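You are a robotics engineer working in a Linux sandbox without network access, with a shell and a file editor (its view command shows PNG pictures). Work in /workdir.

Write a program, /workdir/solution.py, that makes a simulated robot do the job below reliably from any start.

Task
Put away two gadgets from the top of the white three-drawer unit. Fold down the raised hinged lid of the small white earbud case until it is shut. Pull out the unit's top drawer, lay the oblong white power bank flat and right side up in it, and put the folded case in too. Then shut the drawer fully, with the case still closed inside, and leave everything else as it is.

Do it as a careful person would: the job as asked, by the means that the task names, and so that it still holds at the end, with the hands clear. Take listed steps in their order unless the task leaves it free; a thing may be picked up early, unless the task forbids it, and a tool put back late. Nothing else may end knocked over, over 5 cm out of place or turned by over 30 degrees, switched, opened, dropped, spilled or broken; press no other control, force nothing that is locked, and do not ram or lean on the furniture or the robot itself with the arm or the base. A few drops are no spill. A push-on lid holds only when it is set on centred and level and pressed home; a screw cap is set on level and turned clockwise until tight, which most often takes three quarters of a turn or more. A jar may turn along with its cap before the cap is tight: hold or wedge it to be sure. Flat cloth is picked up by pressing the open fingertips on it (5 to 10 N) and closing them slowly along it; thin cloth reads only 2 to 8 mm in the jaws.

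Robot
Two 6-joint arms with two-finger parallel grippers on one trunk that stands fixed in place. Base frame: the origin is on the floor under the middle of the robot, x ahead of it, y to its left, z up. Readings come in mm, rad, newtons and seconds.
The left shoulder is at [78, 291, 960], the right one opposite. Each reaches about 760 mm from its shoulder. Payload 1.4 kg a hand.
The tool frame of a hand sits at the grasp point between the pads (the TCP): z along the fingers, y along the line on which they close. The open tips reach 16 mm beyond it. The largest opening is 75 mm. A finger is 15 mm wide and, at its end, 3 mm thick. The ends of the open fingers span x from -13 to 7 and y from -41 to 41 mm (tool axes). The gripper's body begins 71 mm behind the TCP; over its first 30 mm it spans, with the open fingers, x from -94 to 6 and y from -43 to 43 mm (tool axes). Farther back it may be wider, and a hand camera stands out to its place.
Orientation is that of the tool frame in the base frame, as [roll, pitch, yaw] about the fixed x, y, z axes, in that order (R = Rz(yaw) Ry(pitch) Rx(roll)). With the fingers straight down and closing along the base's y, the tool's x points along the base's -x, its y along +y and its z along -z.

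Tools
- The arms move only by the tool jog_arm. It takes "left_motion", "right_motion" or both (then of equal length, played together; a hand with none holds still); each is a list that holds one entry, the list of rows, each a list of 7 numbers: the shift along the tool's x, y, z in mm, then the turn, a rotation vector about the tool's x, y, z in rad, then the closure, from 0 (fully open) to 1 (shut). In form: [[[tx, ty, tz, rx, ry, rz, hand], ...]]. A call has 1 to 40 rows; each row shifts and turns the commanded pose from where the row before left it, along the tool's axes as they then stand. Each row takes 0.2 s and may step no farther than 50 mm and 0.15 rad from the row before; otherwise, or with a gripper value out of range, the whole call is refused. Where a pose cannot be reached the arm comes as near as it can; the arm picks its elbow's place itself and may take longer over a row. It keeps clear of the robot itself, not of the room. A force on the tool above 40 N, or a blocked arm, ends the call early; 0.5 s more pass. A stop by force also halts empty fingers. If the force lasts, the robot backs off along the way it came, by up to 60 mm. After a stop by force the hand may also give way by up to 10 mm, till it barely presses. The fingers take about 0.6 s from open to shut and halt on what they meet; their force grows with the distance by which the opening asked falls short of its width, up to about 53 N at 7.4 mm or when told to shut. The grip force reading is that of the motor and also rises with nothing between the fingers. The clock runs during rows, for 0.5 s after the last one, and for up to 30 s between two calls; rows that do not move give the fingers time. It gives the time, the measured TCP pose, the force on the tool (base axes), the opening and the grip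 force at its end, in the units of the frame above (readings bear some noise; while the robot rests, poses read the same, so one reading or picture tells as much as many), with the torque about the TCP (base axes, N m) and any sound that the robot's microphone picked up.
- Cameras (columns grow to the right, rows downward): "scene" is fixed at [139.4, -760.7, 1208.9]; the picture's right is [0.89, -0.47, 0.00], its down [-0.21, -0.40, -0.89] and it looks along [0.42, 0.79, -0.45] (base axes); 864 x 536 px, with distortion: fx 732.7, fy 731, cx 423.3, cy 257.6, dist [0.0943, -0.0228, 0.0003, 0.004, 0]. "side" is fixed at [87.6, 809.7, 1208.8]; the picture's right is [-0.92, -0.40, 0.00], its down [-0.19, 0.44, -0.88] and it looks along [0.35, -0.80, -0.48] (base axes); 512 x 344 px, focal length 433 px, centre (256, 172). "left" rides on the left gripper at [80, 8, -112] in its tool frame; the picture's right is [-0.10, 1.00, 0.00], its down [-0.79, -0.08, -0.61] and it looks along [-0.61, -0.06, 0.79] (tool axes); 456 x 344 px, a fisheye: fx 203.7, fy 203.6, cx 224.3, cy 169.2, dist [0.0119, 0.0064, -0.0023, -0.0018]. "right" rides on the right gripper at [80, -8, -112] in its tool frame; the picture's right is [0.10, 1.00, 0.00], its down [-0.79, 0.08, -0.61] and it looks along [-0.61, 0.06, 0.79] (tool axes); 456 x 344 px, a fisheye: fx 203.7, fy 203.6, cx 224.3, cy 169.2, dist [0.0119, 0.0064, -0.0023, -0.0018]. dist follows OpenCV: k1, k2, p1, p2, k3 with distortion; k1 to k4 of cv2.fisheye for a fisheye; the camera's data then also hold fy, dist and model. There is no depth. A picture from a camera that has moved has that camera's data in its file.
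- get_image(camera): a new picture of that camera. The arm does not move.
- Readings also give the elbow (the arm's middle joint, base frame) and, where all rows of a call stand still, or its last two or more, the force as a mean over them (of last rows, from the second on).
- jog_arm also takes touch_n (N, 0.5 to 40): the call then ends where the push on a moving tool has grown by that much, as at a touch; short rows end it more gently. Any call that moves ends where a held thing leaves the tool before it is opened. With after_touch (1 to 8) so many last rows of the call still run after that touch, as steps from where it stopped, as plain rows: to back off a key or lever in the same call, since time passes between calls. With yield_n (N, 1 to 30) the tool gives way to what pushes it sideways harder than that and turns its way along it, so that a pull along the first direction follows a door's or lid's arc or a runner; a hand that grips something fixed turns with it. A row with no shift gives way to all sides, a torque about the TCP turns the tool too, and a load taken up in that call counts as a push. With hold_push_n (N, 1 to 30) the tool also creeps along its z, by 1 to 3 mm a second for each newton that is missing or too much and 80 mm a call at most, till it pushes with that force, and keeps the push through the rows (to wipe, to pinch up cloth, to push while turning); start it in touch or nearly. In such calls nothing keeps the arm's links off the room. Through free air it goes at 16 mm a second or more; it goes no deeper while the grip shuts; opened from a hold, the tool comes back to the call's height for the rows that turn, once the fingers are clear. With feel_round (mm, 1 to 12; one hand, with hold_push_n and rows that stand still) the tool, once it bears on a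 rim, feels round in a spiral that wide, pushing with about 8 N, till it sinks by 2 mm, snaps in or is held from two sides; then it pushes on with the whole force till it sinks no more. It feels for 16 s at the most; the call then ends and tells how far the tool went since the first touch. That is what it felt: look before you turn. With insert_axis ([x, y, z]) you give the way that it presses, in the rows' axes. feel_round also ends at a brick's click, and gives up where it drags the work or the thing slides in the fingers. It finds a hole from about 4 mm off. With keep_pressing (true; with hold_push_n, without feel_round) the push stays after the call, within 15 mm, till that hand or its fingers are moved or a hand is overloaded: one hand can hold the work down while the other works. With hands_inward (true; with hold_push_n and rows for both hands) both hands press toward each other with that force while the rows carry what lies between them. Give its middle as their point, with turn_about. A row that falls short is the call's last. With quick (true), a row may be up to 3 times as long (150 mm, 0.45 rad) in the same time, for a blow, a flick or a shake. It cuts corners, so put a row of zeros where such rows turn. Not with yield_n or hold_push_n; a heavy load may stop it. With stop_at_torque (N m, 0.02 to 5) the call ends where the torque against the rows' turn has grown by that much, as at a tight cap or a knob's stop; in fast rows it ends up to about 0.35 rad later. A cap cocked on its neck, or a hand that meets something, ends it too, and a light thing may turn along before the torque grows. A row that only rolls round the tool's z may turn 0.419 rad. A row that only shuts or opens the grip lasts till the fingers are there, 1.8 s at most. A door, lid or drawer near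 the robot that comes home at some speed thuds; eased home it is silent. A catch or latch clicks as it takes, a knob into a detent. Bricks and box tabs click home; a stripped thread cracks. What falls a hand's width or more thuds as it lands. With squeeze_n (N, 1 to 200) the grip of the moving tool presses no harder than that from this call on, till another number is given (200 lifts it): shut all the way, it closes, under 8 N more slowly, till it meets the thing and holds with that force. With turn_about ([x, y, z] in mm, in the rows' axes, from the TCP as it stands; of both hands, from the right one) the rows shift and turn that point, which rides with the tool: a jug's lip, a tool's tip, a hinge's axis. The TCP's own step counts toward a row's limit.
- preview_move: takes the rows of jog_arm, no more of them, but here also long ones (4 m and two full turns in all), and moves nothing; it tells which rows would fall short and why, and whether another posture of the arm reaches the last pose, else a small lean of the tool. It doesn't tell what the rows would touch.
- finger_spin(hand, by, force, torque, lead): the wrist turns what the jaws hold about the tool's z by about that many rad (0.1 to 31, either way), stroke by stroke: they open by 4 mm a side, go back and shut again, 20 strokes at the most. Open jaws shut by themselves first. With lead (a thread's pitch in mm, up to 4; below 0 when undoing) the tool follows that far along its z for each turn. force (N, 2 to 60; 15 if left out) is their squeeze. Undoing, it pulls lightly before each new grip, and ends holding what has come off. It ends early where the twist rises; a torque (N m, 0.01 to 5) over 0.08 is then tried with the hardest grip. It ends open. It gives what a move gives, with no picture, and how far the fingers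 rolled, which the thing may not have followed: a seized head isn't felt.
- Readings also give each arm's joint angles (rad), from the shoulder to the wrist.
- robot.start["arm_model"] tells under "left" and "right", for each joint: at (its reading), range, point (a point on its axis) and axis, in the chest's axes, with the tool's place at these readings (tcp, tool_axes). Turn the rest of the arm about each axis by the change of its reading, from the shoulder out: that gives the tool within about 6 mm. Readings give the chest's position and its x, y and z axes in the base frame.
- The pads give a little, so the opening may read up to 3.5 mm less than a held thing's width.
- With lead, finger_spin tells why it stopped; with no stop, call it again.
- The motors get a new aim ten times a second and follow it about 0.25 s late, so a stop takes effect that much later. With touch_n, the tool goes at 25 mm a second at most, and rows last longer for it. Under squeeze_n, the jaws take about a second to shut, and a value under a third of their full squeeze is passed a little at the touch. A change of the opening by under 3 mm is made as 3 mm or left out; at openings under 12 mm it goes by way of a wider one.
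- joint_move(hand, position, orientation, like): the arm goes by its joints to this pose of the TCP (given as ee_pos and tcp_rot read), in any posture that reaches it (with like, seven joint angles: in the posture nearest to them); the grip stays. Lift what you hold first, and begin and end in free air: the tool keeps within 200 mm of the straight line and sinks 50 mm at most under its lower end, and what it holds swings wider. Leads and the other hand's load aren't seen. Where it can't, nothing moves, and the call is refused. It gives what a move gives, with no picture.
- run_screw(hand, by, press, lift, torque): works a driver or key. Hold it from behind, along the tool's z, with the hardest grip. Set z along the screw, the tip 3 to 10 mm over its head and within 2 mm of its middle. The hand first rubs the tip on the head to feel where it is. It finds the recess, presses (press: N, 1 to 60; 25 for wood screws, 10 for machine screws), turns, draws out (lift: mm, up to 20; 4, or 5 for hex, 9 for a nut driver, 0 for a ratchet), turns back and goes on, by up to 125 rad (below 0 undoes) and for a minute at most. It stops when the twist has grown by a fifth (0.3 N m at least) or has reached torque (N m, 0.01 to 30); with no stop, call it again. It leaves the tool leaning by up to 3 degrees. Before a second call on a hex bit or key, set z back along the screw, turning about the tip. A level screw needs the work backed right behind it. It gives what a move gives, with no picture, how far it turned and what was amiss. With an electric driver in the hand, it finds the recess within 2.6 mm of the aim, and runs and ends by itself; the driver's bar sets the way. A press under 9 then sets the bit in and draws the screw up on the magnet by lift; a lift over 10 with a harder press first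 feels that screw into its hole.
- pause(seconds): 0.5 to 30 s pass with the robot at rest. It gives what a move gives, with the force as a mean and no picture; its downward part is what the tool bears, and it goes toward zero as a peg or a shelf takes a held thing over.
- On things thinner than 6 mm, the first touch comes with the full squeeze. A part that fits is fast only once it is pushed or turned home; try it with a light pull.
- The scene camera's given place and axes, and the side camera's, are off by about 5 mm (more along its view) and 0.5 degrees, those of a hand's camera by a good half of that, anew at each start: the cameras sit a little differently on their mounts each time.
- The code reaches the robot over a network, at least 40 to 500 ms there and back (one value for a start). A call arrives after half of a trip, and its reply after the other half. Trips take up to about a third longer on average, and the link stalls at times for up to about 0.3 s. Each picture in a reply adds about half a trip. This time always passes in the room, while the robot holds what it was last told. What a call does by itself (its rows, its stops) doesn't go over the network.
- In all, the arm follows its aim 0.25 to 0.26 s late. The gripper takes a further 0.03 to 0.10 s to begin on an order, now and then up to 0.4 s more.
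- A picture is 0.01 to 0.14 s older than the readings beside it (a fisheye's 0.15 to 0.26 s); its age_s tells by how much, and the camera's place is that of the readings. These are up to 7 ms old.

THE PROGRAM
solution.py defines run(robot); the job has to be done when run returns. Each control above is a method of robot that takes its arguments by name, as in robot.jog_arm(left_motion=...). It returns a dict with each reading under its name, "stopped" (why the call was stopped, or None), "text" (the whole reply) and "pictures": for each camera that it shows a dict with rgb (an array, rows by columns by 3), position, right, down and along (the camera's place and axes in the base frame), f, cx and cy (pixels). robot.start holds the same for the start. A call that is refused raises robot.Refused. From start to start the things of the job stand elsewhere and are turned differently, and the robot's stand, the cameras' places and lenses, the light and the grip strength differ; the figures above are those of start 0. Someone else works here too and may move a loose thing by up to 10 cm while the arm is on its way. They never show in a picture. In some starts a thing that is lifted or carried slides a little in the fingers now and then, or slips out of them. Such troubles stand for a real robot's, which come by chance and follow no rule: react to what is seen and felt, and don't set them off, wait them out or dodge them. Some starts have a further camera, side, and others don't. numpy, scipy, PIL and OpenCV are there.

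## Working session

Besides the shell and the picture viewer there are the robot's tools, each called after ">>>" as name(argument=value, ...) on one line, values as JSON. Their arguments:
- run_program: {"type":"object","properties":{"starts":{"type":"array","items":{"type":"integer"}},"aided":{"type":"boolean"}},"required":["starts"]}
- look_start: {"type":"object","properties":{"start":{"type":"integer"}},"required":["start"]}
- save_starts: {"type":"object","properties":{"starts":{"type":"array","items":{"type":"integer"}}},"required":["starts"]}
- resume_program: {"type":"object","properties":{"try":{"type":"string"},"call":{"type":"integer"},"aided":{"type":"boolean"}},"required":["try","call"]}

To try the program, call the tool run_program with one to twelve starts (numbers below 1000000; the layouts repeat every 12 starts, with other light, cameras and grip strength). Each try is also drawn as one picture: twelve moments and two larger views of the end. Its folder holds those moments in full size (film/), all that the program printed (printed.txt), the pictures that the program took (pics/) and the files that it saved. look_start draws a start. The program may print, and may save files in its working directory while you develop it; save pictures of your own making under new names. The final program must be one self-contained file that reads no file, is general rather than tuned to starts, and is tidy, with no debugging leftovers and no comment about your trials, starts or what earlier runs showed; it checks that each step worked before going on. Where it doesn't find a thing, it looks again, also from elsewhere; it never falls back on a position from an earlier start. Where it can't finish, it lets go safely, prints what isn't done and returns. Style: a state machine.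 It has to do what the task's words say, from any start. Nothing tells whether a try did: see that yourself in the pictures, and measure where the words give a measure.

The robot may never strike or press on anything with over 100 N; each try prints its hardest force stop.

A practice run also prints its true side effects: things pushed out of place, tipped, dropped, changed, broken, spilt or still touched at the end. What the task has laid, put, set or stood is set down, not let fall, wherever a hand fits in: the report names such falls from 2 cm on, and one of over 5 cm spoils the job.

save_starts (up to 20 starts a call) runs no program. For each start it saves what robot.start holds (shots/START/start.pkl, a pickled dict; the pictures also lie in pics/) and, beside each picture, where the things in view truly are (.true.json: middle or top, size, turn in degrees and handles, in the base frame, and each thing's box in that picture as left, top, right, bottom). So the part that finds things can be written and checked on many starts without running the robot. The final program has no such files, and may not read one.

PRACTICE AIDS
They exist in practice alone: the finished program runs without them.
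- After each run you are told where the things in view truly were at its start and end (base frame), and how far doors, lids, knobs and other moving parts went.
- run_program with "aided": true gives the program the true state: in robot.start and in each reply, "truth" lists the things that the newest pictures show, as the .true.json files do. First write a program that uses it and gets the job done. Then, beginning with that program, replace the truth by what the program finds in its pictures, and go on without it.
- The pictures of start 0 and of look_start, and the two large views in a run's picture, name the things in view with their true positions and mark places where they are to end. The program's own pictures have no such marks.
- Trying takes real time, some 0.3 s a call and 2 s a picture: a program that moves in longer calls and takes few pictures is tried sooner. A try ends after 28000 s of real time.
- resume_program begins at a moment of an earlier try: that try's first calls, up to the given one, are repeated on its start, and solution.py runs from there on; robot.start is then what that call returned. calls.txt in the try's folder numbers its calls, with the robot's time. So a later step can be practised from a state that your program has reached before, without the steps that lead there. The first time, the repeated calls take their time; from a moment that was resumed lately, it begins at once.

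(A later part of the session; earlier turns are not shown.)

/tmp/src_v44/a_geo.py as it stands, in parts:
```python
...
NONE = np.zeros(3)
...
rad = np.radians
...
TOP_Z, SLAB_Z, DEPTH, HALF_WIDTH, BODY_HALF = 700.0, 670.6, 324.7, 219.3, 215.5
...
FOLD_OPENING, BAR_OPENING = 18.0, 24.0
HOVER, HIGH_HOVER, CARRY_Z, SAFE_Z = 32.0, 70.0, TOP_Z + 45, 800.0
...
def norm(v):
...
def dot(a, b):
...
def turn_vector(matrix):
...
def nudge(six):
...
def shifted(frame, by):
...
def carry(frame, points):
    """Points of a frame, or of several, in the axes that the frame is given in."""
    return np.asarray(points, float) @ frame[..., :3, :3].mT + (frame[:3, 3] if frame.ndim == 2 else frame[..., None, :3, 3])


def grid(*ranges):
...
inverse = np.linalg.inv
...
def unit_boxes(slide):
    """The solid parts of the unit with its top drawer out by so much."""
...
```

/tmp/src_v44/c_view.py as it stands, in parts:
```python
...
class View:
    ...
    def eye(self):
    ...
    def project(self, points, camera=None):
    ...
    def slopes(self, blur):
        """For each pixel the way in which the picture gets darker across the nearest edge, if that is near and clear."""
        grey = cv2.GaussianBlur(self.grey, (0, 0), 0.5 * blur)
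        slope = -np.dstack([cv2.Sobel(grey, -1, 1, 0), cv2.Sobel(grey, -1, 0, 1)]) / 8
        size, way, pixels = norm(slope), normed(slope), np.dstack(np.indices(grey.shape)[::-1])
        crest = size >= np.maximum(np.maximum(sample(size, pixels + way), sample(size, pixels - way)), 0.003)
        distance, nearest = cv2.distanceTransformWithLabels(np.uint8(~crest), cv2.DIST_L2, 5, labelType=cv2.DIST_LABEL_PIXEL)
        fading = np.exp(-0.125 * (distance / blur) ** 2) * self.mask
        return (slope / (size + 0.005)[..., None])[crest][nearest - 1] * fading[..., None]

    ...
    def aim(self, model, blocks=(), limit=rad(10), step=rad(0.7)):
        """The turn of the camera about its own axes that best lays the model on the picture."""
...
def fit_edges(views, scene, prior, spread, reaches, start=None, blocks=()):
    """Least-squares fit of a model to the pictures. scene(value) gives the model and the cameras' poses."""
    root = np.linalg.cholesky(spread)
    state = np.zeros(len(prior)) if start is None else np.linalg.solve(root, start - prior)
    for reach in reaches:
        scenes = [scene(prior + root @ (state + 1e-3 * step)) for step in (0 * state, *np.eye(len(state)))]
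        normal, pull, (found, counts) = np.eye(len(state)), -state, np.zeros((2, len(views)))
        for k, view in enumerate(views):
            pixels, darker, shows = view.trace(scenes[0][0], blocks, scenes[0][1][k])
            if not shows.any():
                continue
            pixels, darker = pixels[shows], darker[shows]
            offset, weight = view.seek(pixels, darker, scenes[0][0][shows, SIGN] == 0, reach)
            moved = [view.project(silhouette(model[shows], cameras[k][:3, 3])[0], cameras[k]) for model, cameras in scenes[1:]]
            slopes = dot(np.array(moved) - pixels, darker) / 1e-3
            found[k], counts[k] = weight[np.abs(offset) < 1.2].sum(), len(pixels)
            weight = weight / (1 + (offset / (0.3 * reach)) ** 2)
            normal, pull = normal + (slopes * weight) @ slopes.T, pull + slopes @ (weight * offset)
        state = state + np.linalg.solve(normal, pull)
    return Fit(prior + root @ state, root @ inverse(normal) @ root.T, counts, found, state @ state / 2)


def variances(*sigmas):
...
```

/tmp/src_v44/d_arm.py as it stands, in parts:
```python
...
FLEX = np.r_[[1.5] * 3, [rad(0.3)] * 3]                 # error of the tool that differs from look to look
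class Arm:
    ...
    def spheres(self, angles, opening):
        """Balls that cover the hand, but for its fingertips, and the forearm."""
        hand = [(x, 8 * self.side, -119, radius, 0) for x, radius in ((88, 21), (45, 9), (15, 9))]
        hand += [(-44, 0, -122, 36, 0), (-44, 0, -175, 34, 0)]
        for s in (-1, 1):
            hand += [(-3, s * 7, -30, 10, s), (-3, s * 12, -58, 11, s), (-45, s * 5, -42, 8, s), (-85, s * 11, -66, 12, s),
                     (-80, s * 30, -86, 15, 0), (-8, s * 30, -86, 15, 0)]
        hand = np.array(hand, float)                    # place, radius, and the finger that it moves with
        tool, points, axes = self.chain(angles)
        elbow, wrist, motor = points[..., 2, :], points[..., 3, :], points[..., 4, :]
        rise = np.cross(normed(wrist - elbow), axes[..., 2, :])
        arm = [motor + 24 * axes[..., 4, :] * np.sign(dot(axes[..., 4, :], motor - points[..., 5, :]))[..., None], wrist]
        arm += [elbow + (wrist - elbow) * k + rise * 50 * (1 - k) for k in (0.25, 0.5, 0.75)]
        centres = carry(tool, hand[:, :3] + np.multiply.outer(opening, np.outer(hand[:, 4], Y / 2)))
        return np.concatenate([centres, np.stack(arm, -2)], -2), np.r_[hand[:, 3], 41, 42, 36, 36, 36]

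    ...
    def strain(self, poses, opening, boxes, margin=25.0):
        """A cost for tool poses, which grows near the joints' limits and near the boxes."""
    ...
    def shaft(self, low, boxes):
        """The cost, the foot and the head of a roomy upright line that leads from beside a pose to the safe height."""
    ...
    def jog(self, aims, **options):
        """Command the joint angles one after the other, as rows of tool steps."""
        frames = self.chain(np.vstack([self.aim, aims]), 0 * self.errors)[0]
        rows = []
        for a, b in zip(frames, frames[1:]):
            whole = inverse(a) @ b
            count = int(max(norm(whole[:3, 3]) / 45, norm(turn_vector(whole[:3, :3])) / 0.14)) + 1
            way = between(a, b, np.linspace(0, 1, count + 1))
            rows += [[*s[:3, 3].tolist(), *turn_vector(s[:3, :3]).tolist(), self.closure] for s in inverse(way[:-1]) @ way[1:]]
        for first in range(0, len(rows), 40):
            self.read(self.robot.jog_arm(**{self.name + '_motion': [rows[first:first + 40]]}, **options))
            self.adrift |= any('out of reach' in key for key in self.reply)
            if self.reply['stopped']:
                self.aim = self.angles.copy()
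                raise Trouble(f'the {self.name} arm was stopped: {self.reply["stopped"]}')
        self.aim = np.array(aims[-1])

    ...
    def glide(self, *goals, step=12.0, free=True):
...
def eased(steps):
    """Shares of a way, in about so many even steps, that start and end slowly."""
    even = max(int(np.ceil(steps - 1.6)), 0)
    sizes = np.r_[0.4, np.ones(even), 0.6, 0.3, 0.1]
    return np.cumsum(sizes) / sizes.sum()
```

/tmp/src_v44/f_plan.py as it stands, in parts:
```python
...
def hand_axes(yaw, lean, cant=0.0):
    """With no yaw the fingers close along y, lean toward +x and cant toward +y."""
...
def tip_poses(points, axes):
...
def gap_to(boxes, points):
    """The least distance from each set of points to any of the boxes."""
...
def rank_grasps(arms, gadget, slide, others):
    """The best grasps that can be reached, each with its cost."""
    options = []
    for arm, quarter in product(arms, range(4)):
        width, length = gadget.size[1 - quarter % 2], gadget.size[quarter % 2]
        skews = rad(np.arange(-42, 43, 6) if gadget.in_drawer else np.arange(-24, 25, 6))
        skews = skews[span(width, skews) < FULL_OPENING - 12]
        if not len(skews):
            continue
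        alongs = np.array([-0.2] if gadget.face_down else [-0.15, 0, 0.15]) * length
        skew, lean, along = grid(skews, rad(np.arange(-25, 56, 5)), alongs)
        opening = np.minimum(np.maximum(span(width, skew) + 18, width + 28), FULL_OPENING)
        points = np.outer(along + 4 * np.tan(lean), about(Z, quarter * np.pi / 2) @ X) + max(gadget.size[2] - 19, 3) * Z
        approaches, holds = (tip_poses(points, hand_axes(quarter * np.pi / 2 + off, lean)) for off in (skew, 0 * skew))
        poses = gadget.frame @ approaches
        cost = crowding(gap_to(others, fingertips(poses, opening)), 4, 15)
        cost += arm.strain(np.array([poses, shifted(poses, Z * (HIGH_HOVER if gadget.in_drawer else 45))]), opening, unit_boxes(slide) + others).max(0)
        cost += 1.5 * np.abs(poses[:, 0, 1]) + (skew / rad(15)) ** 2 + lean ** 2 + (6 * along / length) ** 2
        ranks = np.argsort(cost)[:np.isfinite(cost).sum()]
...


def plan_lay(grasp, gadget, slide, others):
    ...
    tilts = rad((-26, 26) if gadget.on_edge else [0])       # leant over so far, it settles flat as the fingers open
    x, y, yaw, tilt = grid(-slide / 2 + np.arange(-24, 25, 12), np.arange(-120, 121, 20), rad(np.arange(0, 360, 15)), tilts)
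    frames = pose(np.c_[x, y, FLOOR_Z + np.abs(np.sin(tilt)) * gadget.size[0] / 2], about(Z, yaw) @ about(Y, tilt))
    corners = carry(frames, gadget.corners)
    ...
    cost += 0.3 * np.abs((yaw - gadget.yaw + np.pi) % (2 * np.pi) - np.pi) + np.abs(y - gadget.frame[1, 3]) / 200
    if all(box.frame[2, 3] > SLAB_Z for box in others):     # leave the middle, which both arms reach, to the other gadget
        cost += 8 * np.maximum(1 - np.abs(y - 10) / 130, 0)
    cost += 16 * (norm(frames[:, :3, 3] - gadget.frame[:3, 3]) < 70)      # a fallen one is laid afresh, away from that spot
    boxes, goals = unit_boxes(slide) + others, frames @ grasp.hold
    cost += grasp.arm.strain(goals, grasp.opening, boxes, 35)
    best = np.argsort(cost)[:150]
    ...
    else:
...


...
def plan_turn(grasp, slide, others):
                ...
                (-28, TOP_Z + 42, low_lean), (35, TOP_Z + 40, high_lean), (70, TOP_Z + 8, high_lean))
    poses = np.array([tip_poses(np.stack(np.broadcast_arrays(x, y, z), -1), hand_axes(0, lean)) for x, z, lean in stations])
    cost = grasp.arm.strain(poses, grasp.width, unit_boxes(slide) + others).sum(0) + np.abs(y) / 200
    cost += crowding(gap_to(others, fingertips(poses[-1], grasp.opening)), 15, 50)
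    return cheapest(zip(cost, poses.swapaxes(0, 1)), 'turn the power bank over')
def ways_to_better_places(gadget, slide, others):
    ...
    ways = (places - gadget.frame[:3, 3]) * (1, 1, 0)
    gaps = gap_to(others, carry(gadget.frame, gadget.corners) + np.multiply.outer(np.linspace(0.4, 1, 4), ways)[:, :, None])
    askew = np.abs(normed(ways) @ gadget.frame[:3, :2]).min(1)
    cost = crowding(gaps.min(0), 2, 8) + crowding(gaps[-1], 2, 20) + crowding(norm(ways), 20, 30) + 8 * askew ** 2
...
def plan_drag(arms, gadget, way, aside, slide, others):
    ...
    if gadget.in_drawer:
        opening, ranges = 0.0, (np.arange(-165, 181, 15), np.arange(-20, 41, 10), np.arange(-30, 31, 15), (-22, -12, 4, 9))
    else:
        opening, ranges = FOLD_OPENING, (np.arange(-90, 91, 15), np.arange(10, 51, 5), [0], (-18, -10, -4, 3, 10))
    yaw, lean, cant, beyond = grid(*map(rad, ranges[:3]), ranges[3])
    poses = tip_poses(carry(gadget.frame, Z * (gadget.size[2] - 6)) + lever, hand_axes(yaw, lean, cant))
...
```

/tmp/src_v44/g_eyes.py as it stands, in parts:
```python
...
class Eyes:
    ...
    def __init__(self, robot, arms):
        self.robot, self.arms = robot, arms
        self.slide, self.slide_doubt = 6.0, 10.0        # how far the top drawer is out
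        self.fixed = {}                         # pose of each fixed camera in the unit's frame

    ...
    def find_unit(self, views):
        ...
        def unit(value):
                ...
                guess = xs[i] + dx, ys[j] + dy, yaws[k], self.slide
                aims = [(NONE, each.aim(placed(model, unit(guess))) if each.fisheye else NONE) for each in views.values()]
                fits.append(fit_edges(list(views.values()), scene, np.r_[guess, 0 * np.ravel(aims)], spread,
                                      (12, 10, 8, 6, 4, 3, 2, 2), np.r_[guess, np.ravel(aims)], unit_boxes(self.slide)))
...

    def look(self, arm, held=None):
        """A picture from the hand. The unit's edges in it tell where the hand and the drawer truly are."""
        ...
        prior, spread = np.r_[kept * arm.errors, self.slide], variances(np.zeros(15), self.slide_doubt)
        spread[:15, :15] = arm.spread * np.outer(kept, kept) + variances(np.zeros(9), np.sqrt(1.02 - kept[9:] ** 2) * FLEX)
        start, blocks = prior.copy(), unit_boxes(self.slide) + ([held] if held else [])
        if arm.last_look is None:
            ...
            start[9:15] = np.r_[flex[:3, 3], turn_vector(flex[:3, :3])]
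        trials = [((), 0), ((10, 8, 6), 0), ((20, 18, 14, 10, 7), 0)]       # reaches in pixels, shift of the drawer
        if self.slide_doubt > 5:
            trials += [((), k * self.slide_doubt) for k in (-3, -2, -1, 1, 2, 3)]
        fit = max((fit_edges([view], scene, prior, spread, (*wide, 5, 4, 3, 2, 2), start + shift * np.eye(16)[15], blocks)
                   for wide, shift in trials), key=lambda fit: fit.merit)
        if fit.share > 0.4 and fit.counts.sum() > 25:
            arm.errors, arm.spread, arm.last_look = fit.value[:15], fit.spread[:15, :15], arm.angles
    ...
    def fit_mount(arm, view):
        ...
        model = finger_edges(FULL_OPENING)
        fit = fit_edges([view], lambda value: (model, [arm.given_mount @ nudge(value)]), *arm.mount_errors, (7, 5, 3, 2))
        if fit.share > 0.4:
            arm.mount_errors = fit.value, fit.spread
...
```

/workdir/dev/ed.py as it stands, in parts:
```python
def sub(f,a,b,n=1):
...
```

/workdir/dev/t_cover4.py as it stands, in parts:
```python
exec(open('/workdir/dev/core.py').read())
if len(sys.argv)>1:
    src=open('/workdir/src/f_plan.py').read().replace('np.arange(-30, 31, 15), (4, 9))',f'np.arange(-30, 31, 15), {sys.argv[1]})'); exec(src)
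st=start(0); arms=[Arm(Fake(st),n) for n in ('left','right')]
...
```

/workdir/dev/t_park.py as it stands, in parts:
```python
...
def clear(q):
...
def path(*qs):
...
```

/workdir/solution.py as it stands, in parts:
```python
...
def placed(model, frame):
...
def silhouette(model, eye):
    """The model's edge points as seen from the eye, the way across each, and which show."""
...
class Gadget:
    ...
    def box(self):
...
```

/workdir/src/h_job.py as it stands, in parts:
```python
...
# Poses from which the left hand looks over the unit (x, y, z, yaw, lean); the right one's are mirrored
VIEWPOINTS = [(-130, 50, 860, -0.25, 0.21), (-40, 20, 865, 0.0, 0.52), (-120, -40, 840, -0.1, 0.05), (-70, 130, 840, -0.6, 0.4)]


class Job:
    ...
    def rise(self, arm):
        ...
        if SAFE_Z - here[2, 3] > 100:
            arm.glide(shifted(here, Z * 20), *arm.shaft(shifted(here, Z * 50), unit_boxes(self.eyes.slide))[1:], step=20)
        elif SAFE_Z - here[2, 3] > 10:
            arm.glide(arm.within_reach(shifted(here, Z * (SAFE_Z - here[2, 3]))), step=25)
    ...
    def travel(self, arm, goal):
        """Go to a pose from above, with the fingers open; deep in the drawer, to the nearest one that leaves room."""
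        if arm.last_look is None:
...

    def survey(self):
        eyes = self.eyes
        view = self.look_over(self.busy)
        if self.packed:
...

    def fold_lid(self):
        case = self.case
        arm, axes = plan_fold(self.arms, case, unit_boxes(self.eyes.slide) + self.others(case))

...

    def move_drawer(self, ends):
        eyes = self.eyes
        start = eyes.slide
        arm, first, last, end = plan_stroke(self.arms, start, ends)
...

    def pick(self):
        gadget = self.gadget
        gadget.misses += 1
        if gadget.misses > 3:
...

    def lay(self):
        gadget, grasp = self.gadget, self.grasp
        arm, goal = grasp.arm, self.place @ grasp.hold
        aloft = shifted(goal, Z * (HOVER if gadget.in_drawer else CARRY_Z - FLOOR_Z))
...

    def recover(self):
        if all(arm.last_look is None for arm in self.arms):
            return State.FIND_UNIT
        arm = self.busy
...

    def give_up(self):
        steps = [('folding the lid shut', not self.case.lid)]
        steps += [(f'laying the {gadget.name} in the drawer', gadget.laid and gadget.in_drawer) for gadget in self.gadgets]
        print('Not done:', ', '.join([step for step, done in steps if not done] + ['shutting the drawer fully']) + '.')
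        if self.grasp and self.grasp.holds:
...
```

```bash
cd /workdir && cp -r src /tmp/src_v45 && cat > /tmp/tidy.py <<'EOF'
import sys; sys.path.insert(0,'/workdir/dev')
from ed import sub
sub('src/a_geo.py', """    return np.asarray(points, float) @ frame[..., :3, :3].mT + (frame[:3, 3] if frame.ndim == 2 else frame[..., None, :3, 3])
""", """    origin = frame[:3, 3] if frame.ndim == 2 else frame[..., None, :3, 3]
    return np.asarray(points, float) @ frame[..., :3, :3].mT + origin
""")
sub('src/c_view.py', '''"""For each pixel the way in which the picture gets darker across the nearest edge, if that is near and clear."""''',
 '''"""For each pixel the way in which the picture darkens across the nearest edge, if that is near and clear."""''')
sub('src/c_view.py', """        distance, nearest = cv2.distanceTransformWithLabels(np.uint8(~crest), cv2.DIST_L2, 5, labelType=cv2.DIST_LABEL_PIXEL)
""", """        distance, nearest = cv2.distanceTransformWithLabels(np.uint8(~crest), cv2.DIST_L2, 5,
                                                            labelType=cv2.DIST_LABEL_PIXEL)
""")
sub('src/c_view.py', """            moved = [view.project(silhouette(model[shows], cameras[k][:3, 3])[0], cameras[k]) for model, cameras in scenes[1:]]
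""", """            moved = [view.project(silhouette(model[shows], cameras[k][:3, 3])[0], cameras[k])
                     for model, cameras in scenes[1:]]
""")
sub('src/d_arm.py', """            hand += [(-3, s * 7, -30, 10, s), (-3, s * 12, -58, 11, s), (-45, s * 5, -42, 8, s), (-85, s * 11, -66, 12, s),
                     (-80, s * 30, -86, 15, 0), (-8, s * 30, -86, 15, 0)]
""", """            hand += [(-3, s * 7, -30, 10, s), (-3, s * 12, -58, 11, s), (-45, s * 5, -42, 8, s),
                     (-85, s * 11, -66, 12, s), (-80, s * 30, -86, 15, 0), (-8, s * 30, -86, 15, 0)]
""")
sub('src/d_arm.py', """        arm = [motor + 24 * axes[..., 4, :] * np.sign(dot(axes[..., 4, :], motor - points[..., 5, :]))[..., None], wrist]
""", """        outward = axes[..., 4, :] * np.sign(dot(axes[..., 4, :], motor - points[..., 5, :]))[..., None]
        arm = [motor + 24 * outward, wrist]
""")
sub('src/d_arm.py', """            rows += [[*s[:3, 3].tolist(), *turn_vector(s[:3, :3]).tolist(), self.closure] for s in inverse(way[:-1]) @ way[1:]]
""", """            rows += [[*step[:3, 3].tolist(), *turn_vector(step[:3, :3]).tolist(), self.closure]
                     for step in inverse(way[:-1]) @ way[1:]]
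""")
sub('src/f_plan.py', """        cost += arm.strain(np.array([poses, shifted(poses, Z * (HIGH_HOVER if gadget.in_drawer else 45))]), opening, unit_boxes(slide) + others).max(0)
""", """        lifted = shifted(poses, Z * (HIGH_HOVER if gadget.in_drawer else 45))
        cost += arm.strain(np.array([poses, lifted]), opening, unit_boxes(slide) + others).max(0)
""")
sub('src/f_plan.py', """    x, y, yaw, tilt = grid(-slide / 2 + np.arange(-24, 25, 12), np.arange(-120, 121, 20), rad(np.arange(0, 360, 15)), tilts)
""", """    xs, ys = -slide / 2 + np.arange(-24, 25, 12), np.arange(-120, 121, 20)
    x, y, yaw, tilt = grid(xs, ys, rad(np.arange(0, 360, 15)), tilts)
""")
sub('src/f_plan.py', """    if all(box.frame[2, 3] > SLAB_Z for box in others):     # leave the middle, which both arms reach, to the other gadget
        cost += 8 * np.maximum(1 - np.abs(y - 10) / 130, 0)
    cost += 16 * (norm(frames[:, :3, 3] - gadget.frame[:3, 3]) < 70)      # a fallen one is laid afresh, away from that spot
""", """    if all(box.frame[2, 3] > SLAB_Z for box in others):     # the middle, which both arms reach, is left to the other
        cost += 8 * np.maximum(1 - np.abs(y - 10) / 130, 0)
    cost += 16 * (norm(frames[:, :3, 3] - gadget.frame[:3, 3]) < 70)      # a fallen one is laid afresh, at a new place
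""")
sub('src/f_plan.py', """    poses = np.array([tip_poses(np.stack(np.broadcast_arrays(x, y, z), -1), hand_axes(0, lean)) for x, z, lean in stations])
""", """    poses = np.array([tip_poses(np.stack(np.broadcast_arrays(x, y, z), -1), hand_axes(0, lean))
                      for x, z, lean in stations])
""")
sub('src/f_plan.py', """    gaps = gap_to(others, carry(gadget.frame, gadget.corners) + np.multiply.outer(np.linspace(0.4, 1, 4), ways)[:, :, None])
""", """    stages = np.multiply.outer(np.linspace(0.4, 1, 4), ways)
    gaps = gap_to(others, carry(gadget.frame, gadget.corners) + stages[:, :, None])
""")
sub('src/f_plan.py', """        opening, ranges = 0.0, (np.arange(-165, 181, 15), np.arange(-20, 41, 10), np.arange(-30, 31, 15), (-22, -12, 4, 9))
    else:
        opening, ranges = FOLD_OPENING, (np.arange(-90, 91, 15), np.arange(10, 51, 5), [0], (-18, -10, -4, 3, 10))
""", """        opening = 0.0
        ranges = np.arange(-165, 181, 15), np.arange(-20, 41, 10), np.arange(-30, 31, 15), (-22, -12, 4, 9)
    else:
        opening = FOLD_OPENING
        ranges = np.arange(-90, 91, 15), np.arange(10, 51, 5), [0], (-18, -10, -4, 3, 10)
""")
sub('src/g_eyes.py', """                aims = [(NONE, each.aim(placed(model, unit(guess))) if each.fisheye else NONE) for each in views.values()]
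""", """                expected = placed(model, unit(guess))
                aims = [(NONE, each.aim(expected) if each.fisheye else NONE) for each in views.values()]
""")
sub('src/g_eyes.py', "def look(self, arm, held=None):", "def look(self, arm):")
sub('src/g_eyes.py', " + ([held] if held else [])", "")
sub('src/g_eyes.py', """        spread[:15, :15] = arm.spread * np.outer(kept, kept) + variances(np.zeros(9), np.sqrt(1.02 - kept[9:] ** 2) * FLEX)
""", """        new_flex = variances(np.zeros(9), np.sqrt(1.02 - kept[9:] ** 2) * FLEX)
        spread[:15, :15] = arm.spread * np.outer(kept, kept) + new_flex
""")
sub('src/g_eyes.py', """        fit = max((fit_edges([view], scene, prior, spread, (*wide, 5, 4, 3, 2, 2), start + shift * np.eye(16)[15], blocks)
                   for wide, shift in trials), key=lambda fit: fit.merit)
""", """        fits = [fit_edges([view], scene, prior, spread, (*wide, 5, 4, 3, 2, 2), start + shift * np.eye(16)[15], blocks)
                for wide, shift in seeds]
        fit = max(fits, key=lambda fit: fit.merit)
""")
sub('src/g_eyes.py', "        trials = [((), 0), ((10, 8, 6), 0), ((20, 18, 14, 10, 7), 0)]       #", "        seeds = [((), 0), ((10, 8, 6), 0), ((20, 18, 14, 10, 7), 0)]        #")
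sub('src/g_eyes.py', "            trials += [", "            seeds += [")
sub('src/g_eyes.py', """        fit = fit_edges([view], lambda value: (model, [arm.given_mount @ nudge(value)]), *arm.mount_errors, (7, 5, 3, 2))
""", """        fit = fit_edges([view], lambda six: (model, [arm.given_mount @ nudge(six)]), *arm.mount_errors, (7, 5, 3, 2))
""")
sub('src/g_eyes.py', """        self.slide, self.slide_doubt = 6.0, 10.0        # how far the top drawer is out
        self.fixed = {}                         # pose""", """        self.slide, self.slide_doubt = 6.0, 10.0        # how far the top drawer is out
        self.fixed = {}                                 # pose""")
sub('src/h_job.py', """VIEWPOINTS = [(-130, 50, 860, -0.25, 0.21), (-40, 20, 865, 0.0, 0.52), (-120, -40, 840, -0.1, 0.05), (-70, 130, 840, -0.6, 0.4)]
""", """VIEWPOINTS = [(-130, 50, 860, -0.25, 0.21), (-40, 20, 865, 0.0, 0.52),
              (-120, -40, 840, -0.1, 0.05), (-70, 130, 840, -0.6, 0.4)]
""")
sub('src/h_job.py', '''"""Go to a pose from above, with the fingers open; deep in the drawer, to the nearest one that leaves room."""''',
 '''"""Go to a pose from above, fingers open; deep in the drawer, to the nearest one that leaves room."""''')
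sub('src/h_job.py', """        steps += [(f'laying the {gadget.name} in the drawer', gadget.laid and gadget.in_drawer) for gadget in self.gadgets]
""", """        steps += [(f'laying the {each.name} in the drawer', each.laid and each.in_drawer) for each in self.gadgets]
""")
# docstrings of the states
sub('src/h_job.py', "    def survey(self):\n", '    def survey(self):\n        """Look at the drawer, the lid and the gadgets, and choose the first step that is not yet done."""\n')
sub('src/h_job.py', "    def fold_lid(self):\n", '    def fold_lid(self):\n        """Draw the lid over with the fingertips, and press it down."""\n')
sub('src/h_job.py', "    def move_drawer(self, ends):\n", '    def move_drawer(self, ends):\n        """Take hold of the drawer and slide it to the first of the ends that an arm reaches well."""\n')
sub('src/h_job.py', "    def pick(self):\n", '    def pick(self):\n        """Grip the gadget in a way that also lets the hand set it down in the drawer."""\n')
sub('src/h_job.py', "    def lay(self):\n", '    def lay(self):\n        """Carry the held gadget to its place and set it down."""\n')
sub('src/h_job.py', "    def recover(self):\n", '    def recover(self):\n        """Go on with a gadget that is still held; otherwise free the hand and look again."""\n')
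sub('src/h_job.py', "    def give_up(self):\n", '    def give_up(self):\n        """Tell what is not done, and set down what is held."""\n')
sub('src/d_arm.py', "    return np.cumsum(sizes) / sizes.sum()\n\n", "    return np.cumsum(sizes) / sizes.sum()\n")
EOF
python3 /tmp/tidy.py; dev/build.sh; awk 'length>120{print FILENAME": "FNR": "length}' src/*.py; python3 -m pyflakes solution.py 2>&1 | head; grep -n "held" dev/tail.py; grep -n -B3 "^# ------" solution.py | head -60; diff -r /tmp/src_v45 src | grep -c '^[<>]'
```

```text
1568 solution.py
src/h_job.py: 71: 121
python3.13: No module named pyflakes
62:    arm=self.busy; F=arm.pose@inverse(self.grasp.hold); log('   held',F[:3,3],round(np.degrees(np.arctan2(F[1,0],F[0,0]))),'op',arm.opening,'true',*(self.robot.tru(self.gadget) or ()))
52-    """A gadget is not to be seen from any viewpoint."""
53-
54-
55:# ---------------------------------------------------------------- geometry
--
149-    return boxes
150-
151-
152:# ---------------------------------------------------------------- edge models
--
265-    return np.vstack(rows)
266-
267-
268:# ---------------------------------------------------------------- pictures
--
452-    return np.diag(np.hstack(sigmas).astype(float) ** 2)
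453-
454-
455:# ---------------------------------------------------------------- arms
--
705-    return np.cumsum(sizes) / sizes.sum()
706-
707-
708:# ---------------------------------------------------------------- gadgets
--
780-        return self.apart(other) > 20 or bool(self.lid) != bool(other.lid) or self.standing != other.standing
781-
782-
783:# ---------------------------------------------------------------- plans
--
1017-    raise OutOfReach(f'no arm can move the {gadget.name} to a better place')
1018-
1019-
1020:# ---------------------------------------------------------------- looking
--
1183-                or self.believe(gadget, self.search_all(postures, views), least))
1184-
1185-
1186:# ---------------------------------------------------------------- the job
81
```

```bash
cd /workdir && sed -n 71p src/h_job.py; python3 - <<'EOF'
import sys; sys.path.insert(0,'/workdir/dev')
from ed import sub
sub('src/h_job.py', "            arm.glide(shifted(here, Z * 20), *arm.shaft(shifted(here, Z * 50), unit_boxes(self.eyes.slide))[1:], step=20)\n",
"            _, foot, head = arm.shaft(shifted(here, Z * 50), unit_boxes(self.eyes.slide))\n            arm.glide(shifted(here, Z * 20), foot, head, step=20)\n")
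EOF
dev/build.sh; awk 'length>120{print FILENAME": "FNR": "length}' src/*.py; diff -r /tmp/src_v45 src
```

```text
            arm.glide(shifted(here, Z * 20), *arm.shaft(shifted(here, Z * 50), unit_boxes(self.eyes.slide))[1:], step=20)
1569 solution.py
diff -r /tmp/src_v45/a_geo.py src/a_geo.py
101c101,102
<     return np.asarray(points, float) @ frame[..., :3, :3].mT + (frame[:3, 3] if frame.ndim == 2 else frame[..., None, :3, 3])
---
>     origin = frame[:3, 3] if frame.ndim == 2 else frame[..., None, :3, 3]
>     return np.asarray(points, float) @ frame[..., :3, :3].mT + origin
diff -r /tmp/src_v45/c_view.py src/c_view.py
95c95
<         """For each pixel the way in which the picture gets darker across the nearest edge, if that is near and clear."""
---
>         """For each pixel the way in which the picture darkens across the nearest edge, if that is near and clear."""
100c100,101
<         distance, nearest = cv2.distanceTransformWithLabels(np.uint8(~crest), cv2.DIST_L2, 5, labelType=cv2.DIST_LABEL_PIXEL)
---
>         distance, nearest = cv2.distanceTransformWithLabels(np.uint8(~crest), cv2.DIST_L2, 5,
>                                                             labelType=cv2.DIST_LABEL_PIXEL)
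174c175,176
<             moved = [view.project(silhouette(model[shows], cameras[k][:3, 3])[0], cameras[k]) for model, cameras in scenes[1:]]
---
>             moved = [view.project(silhouette(model[shows], cameras[k][:3, 3])[0], cameras[k])
>                      for model, cameras in scenes[1:]]
diff -r /tmp/src_v45/d_arm.py src/d_arm.py
101,102c101,102
<             hand += [(-3, s * 7, -30, 10, s), (-3, s * 12, -58, 11, s), (-45, s * 5, -42, 8, s), (-85, s * 11, -66, 12, s),
<                      (-80, s * 30, -86, 15, 0), (-8, s * 30, -86, 15, 0)]
---
>             hand += [(-3, s * 7, -30, 10, s), (-3, s * 12, -58, 11, s), (-45, s * 5, -42, 8, s),
>                      (-85, s * 11, -66, 12, s), (-80, s * 30, -86, 15, 0), (-8, s * 30, -86, 15, 0)]
107c107,108
<         arm = [motor + 24 * axes[..., 4, :] * np.sign(dot(axes[..., 4, :], motor - points[..., 5, :]))[..., None], wrist]
---
>         outward = axes[..., 4, :] * np.sign(dot(axes[..., 4, :], motor - points[..., 5, :]))[..., None]
>         arm = [motor + 24 * outward, wrist]
141c142,143
<             rows += [[*s[:3, 3].tolist(), *turn_vector(s[:3, :3]).tolist(), self.closure] for s in inverse(way[:-1]) @ way[1:]]
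---
>             rows += [[*step[:3, 3].tolist(), *turn_vector(step[:3, :3]).tolist(), self.closure]
>                      for step in inverse(way[:-1]) @ way[1:]]
251d252
< 
diff -r /tmp/src_v45/f_plan.py src/f_plan.py
113c113,114
<         cost += arm.strain(np.array([poses, shifted(poses, Z * (HIGH_HOVER if gadget.in_drawer else 45))]), opening, unit_boxes(slide) + others).max(0)
---
>         lifted = shifted(poses, Z * (HIGH_HOVER if gadget.in_drawer else 45))
>         cost += arm.strain(np.array([poses, lifted]), opening, unit_boxes(slide) + others).max(0)
124c125,126
<     x, y, yaw, tilt = grid(-slide / 2 + np.arange(-24, 25, 12), np.arange(-120, 121, 20), rad(np.arange(0, 360, 15)), tilts)
---
>     xs, ys = -slide / 2 + np.arange(-24, 25, 12), np.arange(-120, 121, 20)
>     x, y, yaw, tilt = grid(xs, ys, rad(np.arange(0, 360, 15)), tilts)
130c132
<     if all(box.frame[2, 3] > SLAB_Z for box in others):     # leave the middle, which both arms reach, to the other gadget
---
>     if all(box.frame[2, 3] > SLAB_Z for box in others):     # the middle, which both arms reach, is left to the other
132c134
<     cost += 16 * (norm(frames[:, :3, 3] - gadget.frame[:3, 3]) < 70)      # a fallen one is laid afresh, away from that spot
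---
>     cost += 16 * (norm(frames[:, :3, 3] - gadget.frame[:3, 3]) < 70)      # a fallen one is laid afresh, at a new place
166c168,169
<     poses = np.array([tip_poses(np.stack(np.broadcast_arrays(x, y, z), -1), hand_axes(0, lean)) for x, z, lean in stations])
---
>     poses = np.array([tip_poses(np.stack(np.broadcast_arrays(x, y, z), -1), hand_axes(0, lean))
>                       for x, z, lean in stations])
179c182,183
<     gaps = gap_to(others, carry(gadget.frame, gadget.corners) + np.multiply.outer(np.linspace(0.4, 1, 4), ways)[:, :, None])
---
>     stages = np.multiply.outer(np.linspace(0.4, 1, 4), ways)
>     gaps = gap_to(others, carry(gadget.frame, gadget.corners) + stages[:, :, None])
207c211,212
<         opening, ranges = 0.0, (np.arange(-165, 181, 15), np.arange(-20, 41, 10), np.arange(-30, 31, 15), (-22, -12, 4, 9))
---
>         opening = 0.0
>         ranges = np.arange(-165, 181, 15), np.arange(-20, 41, 10), np.arange(-30, 31, 15), (-22, -12, 4, 9)
209c214,215
<         opening, ranges = FOLD_OPENING, (np.arange(-90, 91, 15), np.arange(10, 51, 5), [0], (-18, -10, -4, 3, 10))
---
>         opening = FOLD_OPENING
>         ranges = np.arange(-90, 91, 15), np.arange(10, 51, 5), [0], (-18, -10, -4, 3, 10)
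diff -r /tmp/src_v45/g_eyes.py src/g_eyes.py
11c11
<         self.fixed = {}                         # pose of each fixed camera in the unit's frame
---
>         self.fixed = {}                                 # pose of each fixed camera in the unit's frame
35c35,36
<                 aims = [(NONE, each.aim(placed(model, unit(guess))) if each.fisheye else NONE) for each in views.values()]
---
>                 expected = placed(model, unit(guess))
>                 aims = [(NONE, each.aim(expected) if each.fisheye else NONE) for each in views.values()]
63c64
<     def look(self, arm, held=None):
---
>     def look(self, arm):
77,78c78,80
<         spread[:15, :15] = arm.spread * np.outer(kept, kept) + variances(np.zeros(9), np.sqrt(1.02 - kept[9:] ** 2) * FLEX)
<         start, blocks = prior.copy(), unit_boxes(self.slide) + ([held] if held else [])
---
>         new_flex = variances(np.zeros(9), np.sqrt(1.02 - kept[9:] ** 2) * FLEX)
>         spread[:15, :15] = arm.spread * np.outer(kept, kept) + new_flex
>         start, blocks = prior.copy(), unit_boxes(self.slide)
83c85
<         trials = [((), 0), ((10, 8, 6), 0), ((20, 18, 14, 10, 7), 0)]       # reaches in pixels, shift of the drawer
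---
>         seeds = [((), 0), ((10, 8, 6), 0), ((20, 18, 14, 10, 7), 0)]        # reaches in pixels, shift of the drawer
85,87c87,90
<             trials += [((), k * self.slide_doubt) for k in (-3, -2, -1, 1, 2, 3)]
<         fit = max((fit_edges([view], scene, prior, spread, (*wide, 5, 4, 3, 2, 2), start + shift * np.eye(16)[15], blocks)
<                    for wide, shift in trials), key=lambda fit: fit.merit)
---
>             seeds += [((), k * self.slide_doubt) for k in (-3, -2, -1, 1, 2, 3)]
>         fits = [fit_edges([view], scene, prior, spread, (*wide, 5, 4, 3, 2, 2), start + shift * np.eye(16)[15], blocks)
>                 for wide, shift in seeds]
>         fit = max(fits, key=lambda fit: fit.merit)
98c101
<         fit = fit_edges([view], lambda value: (model, [arm.given_mount @ nudge(value)]), *arm.mount_errors, (7, 5, 3, 2))
---
>         fit = fit_edges([view], lambda six: (model, [arm.given_mount @ nudge(six)]), *arm.mount_errors, (7, 5, 3, 2))
diff -r /tmp/src_v45/h_job.py src/h_job.py
25c25,26
< VIEWPOINTS = [(-130, 50, 860, -0.25, 0.21), (-40, 20, 865, 0.0, 0.52), (-120, -40, 840, -0.1, 0.05), (-70, 130, 840, -0.6, 0.4)]
---
> VIEWPOINTS = [(-130, 50, 860, -0.25, 0.21), (-40, 20, 865, 0.0, 0.52),
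>               (-120, -40, 840, -0.1, 0.05), (-70, 130, 840, -0.6, 0.4)]
70c71,72
<             arm.glide(shifted(here, Z * 20), *arm.shaft(shifted(here, Z * 50), unit_boxes(self.eyes.slide))[1:], step=20)
---
>             _, foot, head = arm.shaft(shifted(here, Z * 50), unit_boxes(self.eyes.slide))
>             arm.glide(shifted(here, Z * 20), foot, head, step=20)
89c91
<         """Go to a pose from above, with the fingers open; deep in the drawer, to the nearest one that leaves room."""
---
>         """Go to a pose from above, fingers open; deep in the drawer, to the nearest one that leaves room."""
162a165
>         """Look at the drawer, the lid and the gadgets, and choose the first step that is not yet done."""
180a184
>         """Draw the lid over with the fingertips, and press it down."""
199a204
>         """Take hold of the drawer and slide it to the first of the ends that an arm reaches well."""
270a276
>         """Grip the gadget in a way that also lets the hand set it down in the drawer."""
313a320
>         """Carry the held gadget to its place and set it down."""
346a354
>         """Go on with a gadget that is still held; otherwise free the hand and look again."""
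361a370
>         """Tell what is not done, and set down what is held."""
363c372
<         steps += [(f'laying the {gadget.name} in the drawer', gadget.laid and gadget.in_drawer) for gadget in self.gadgets]
---
>         steps += [(f'laying the {each.name} in the drawer', each.laid and each.in_drawer) for each in self.gadgets]
```

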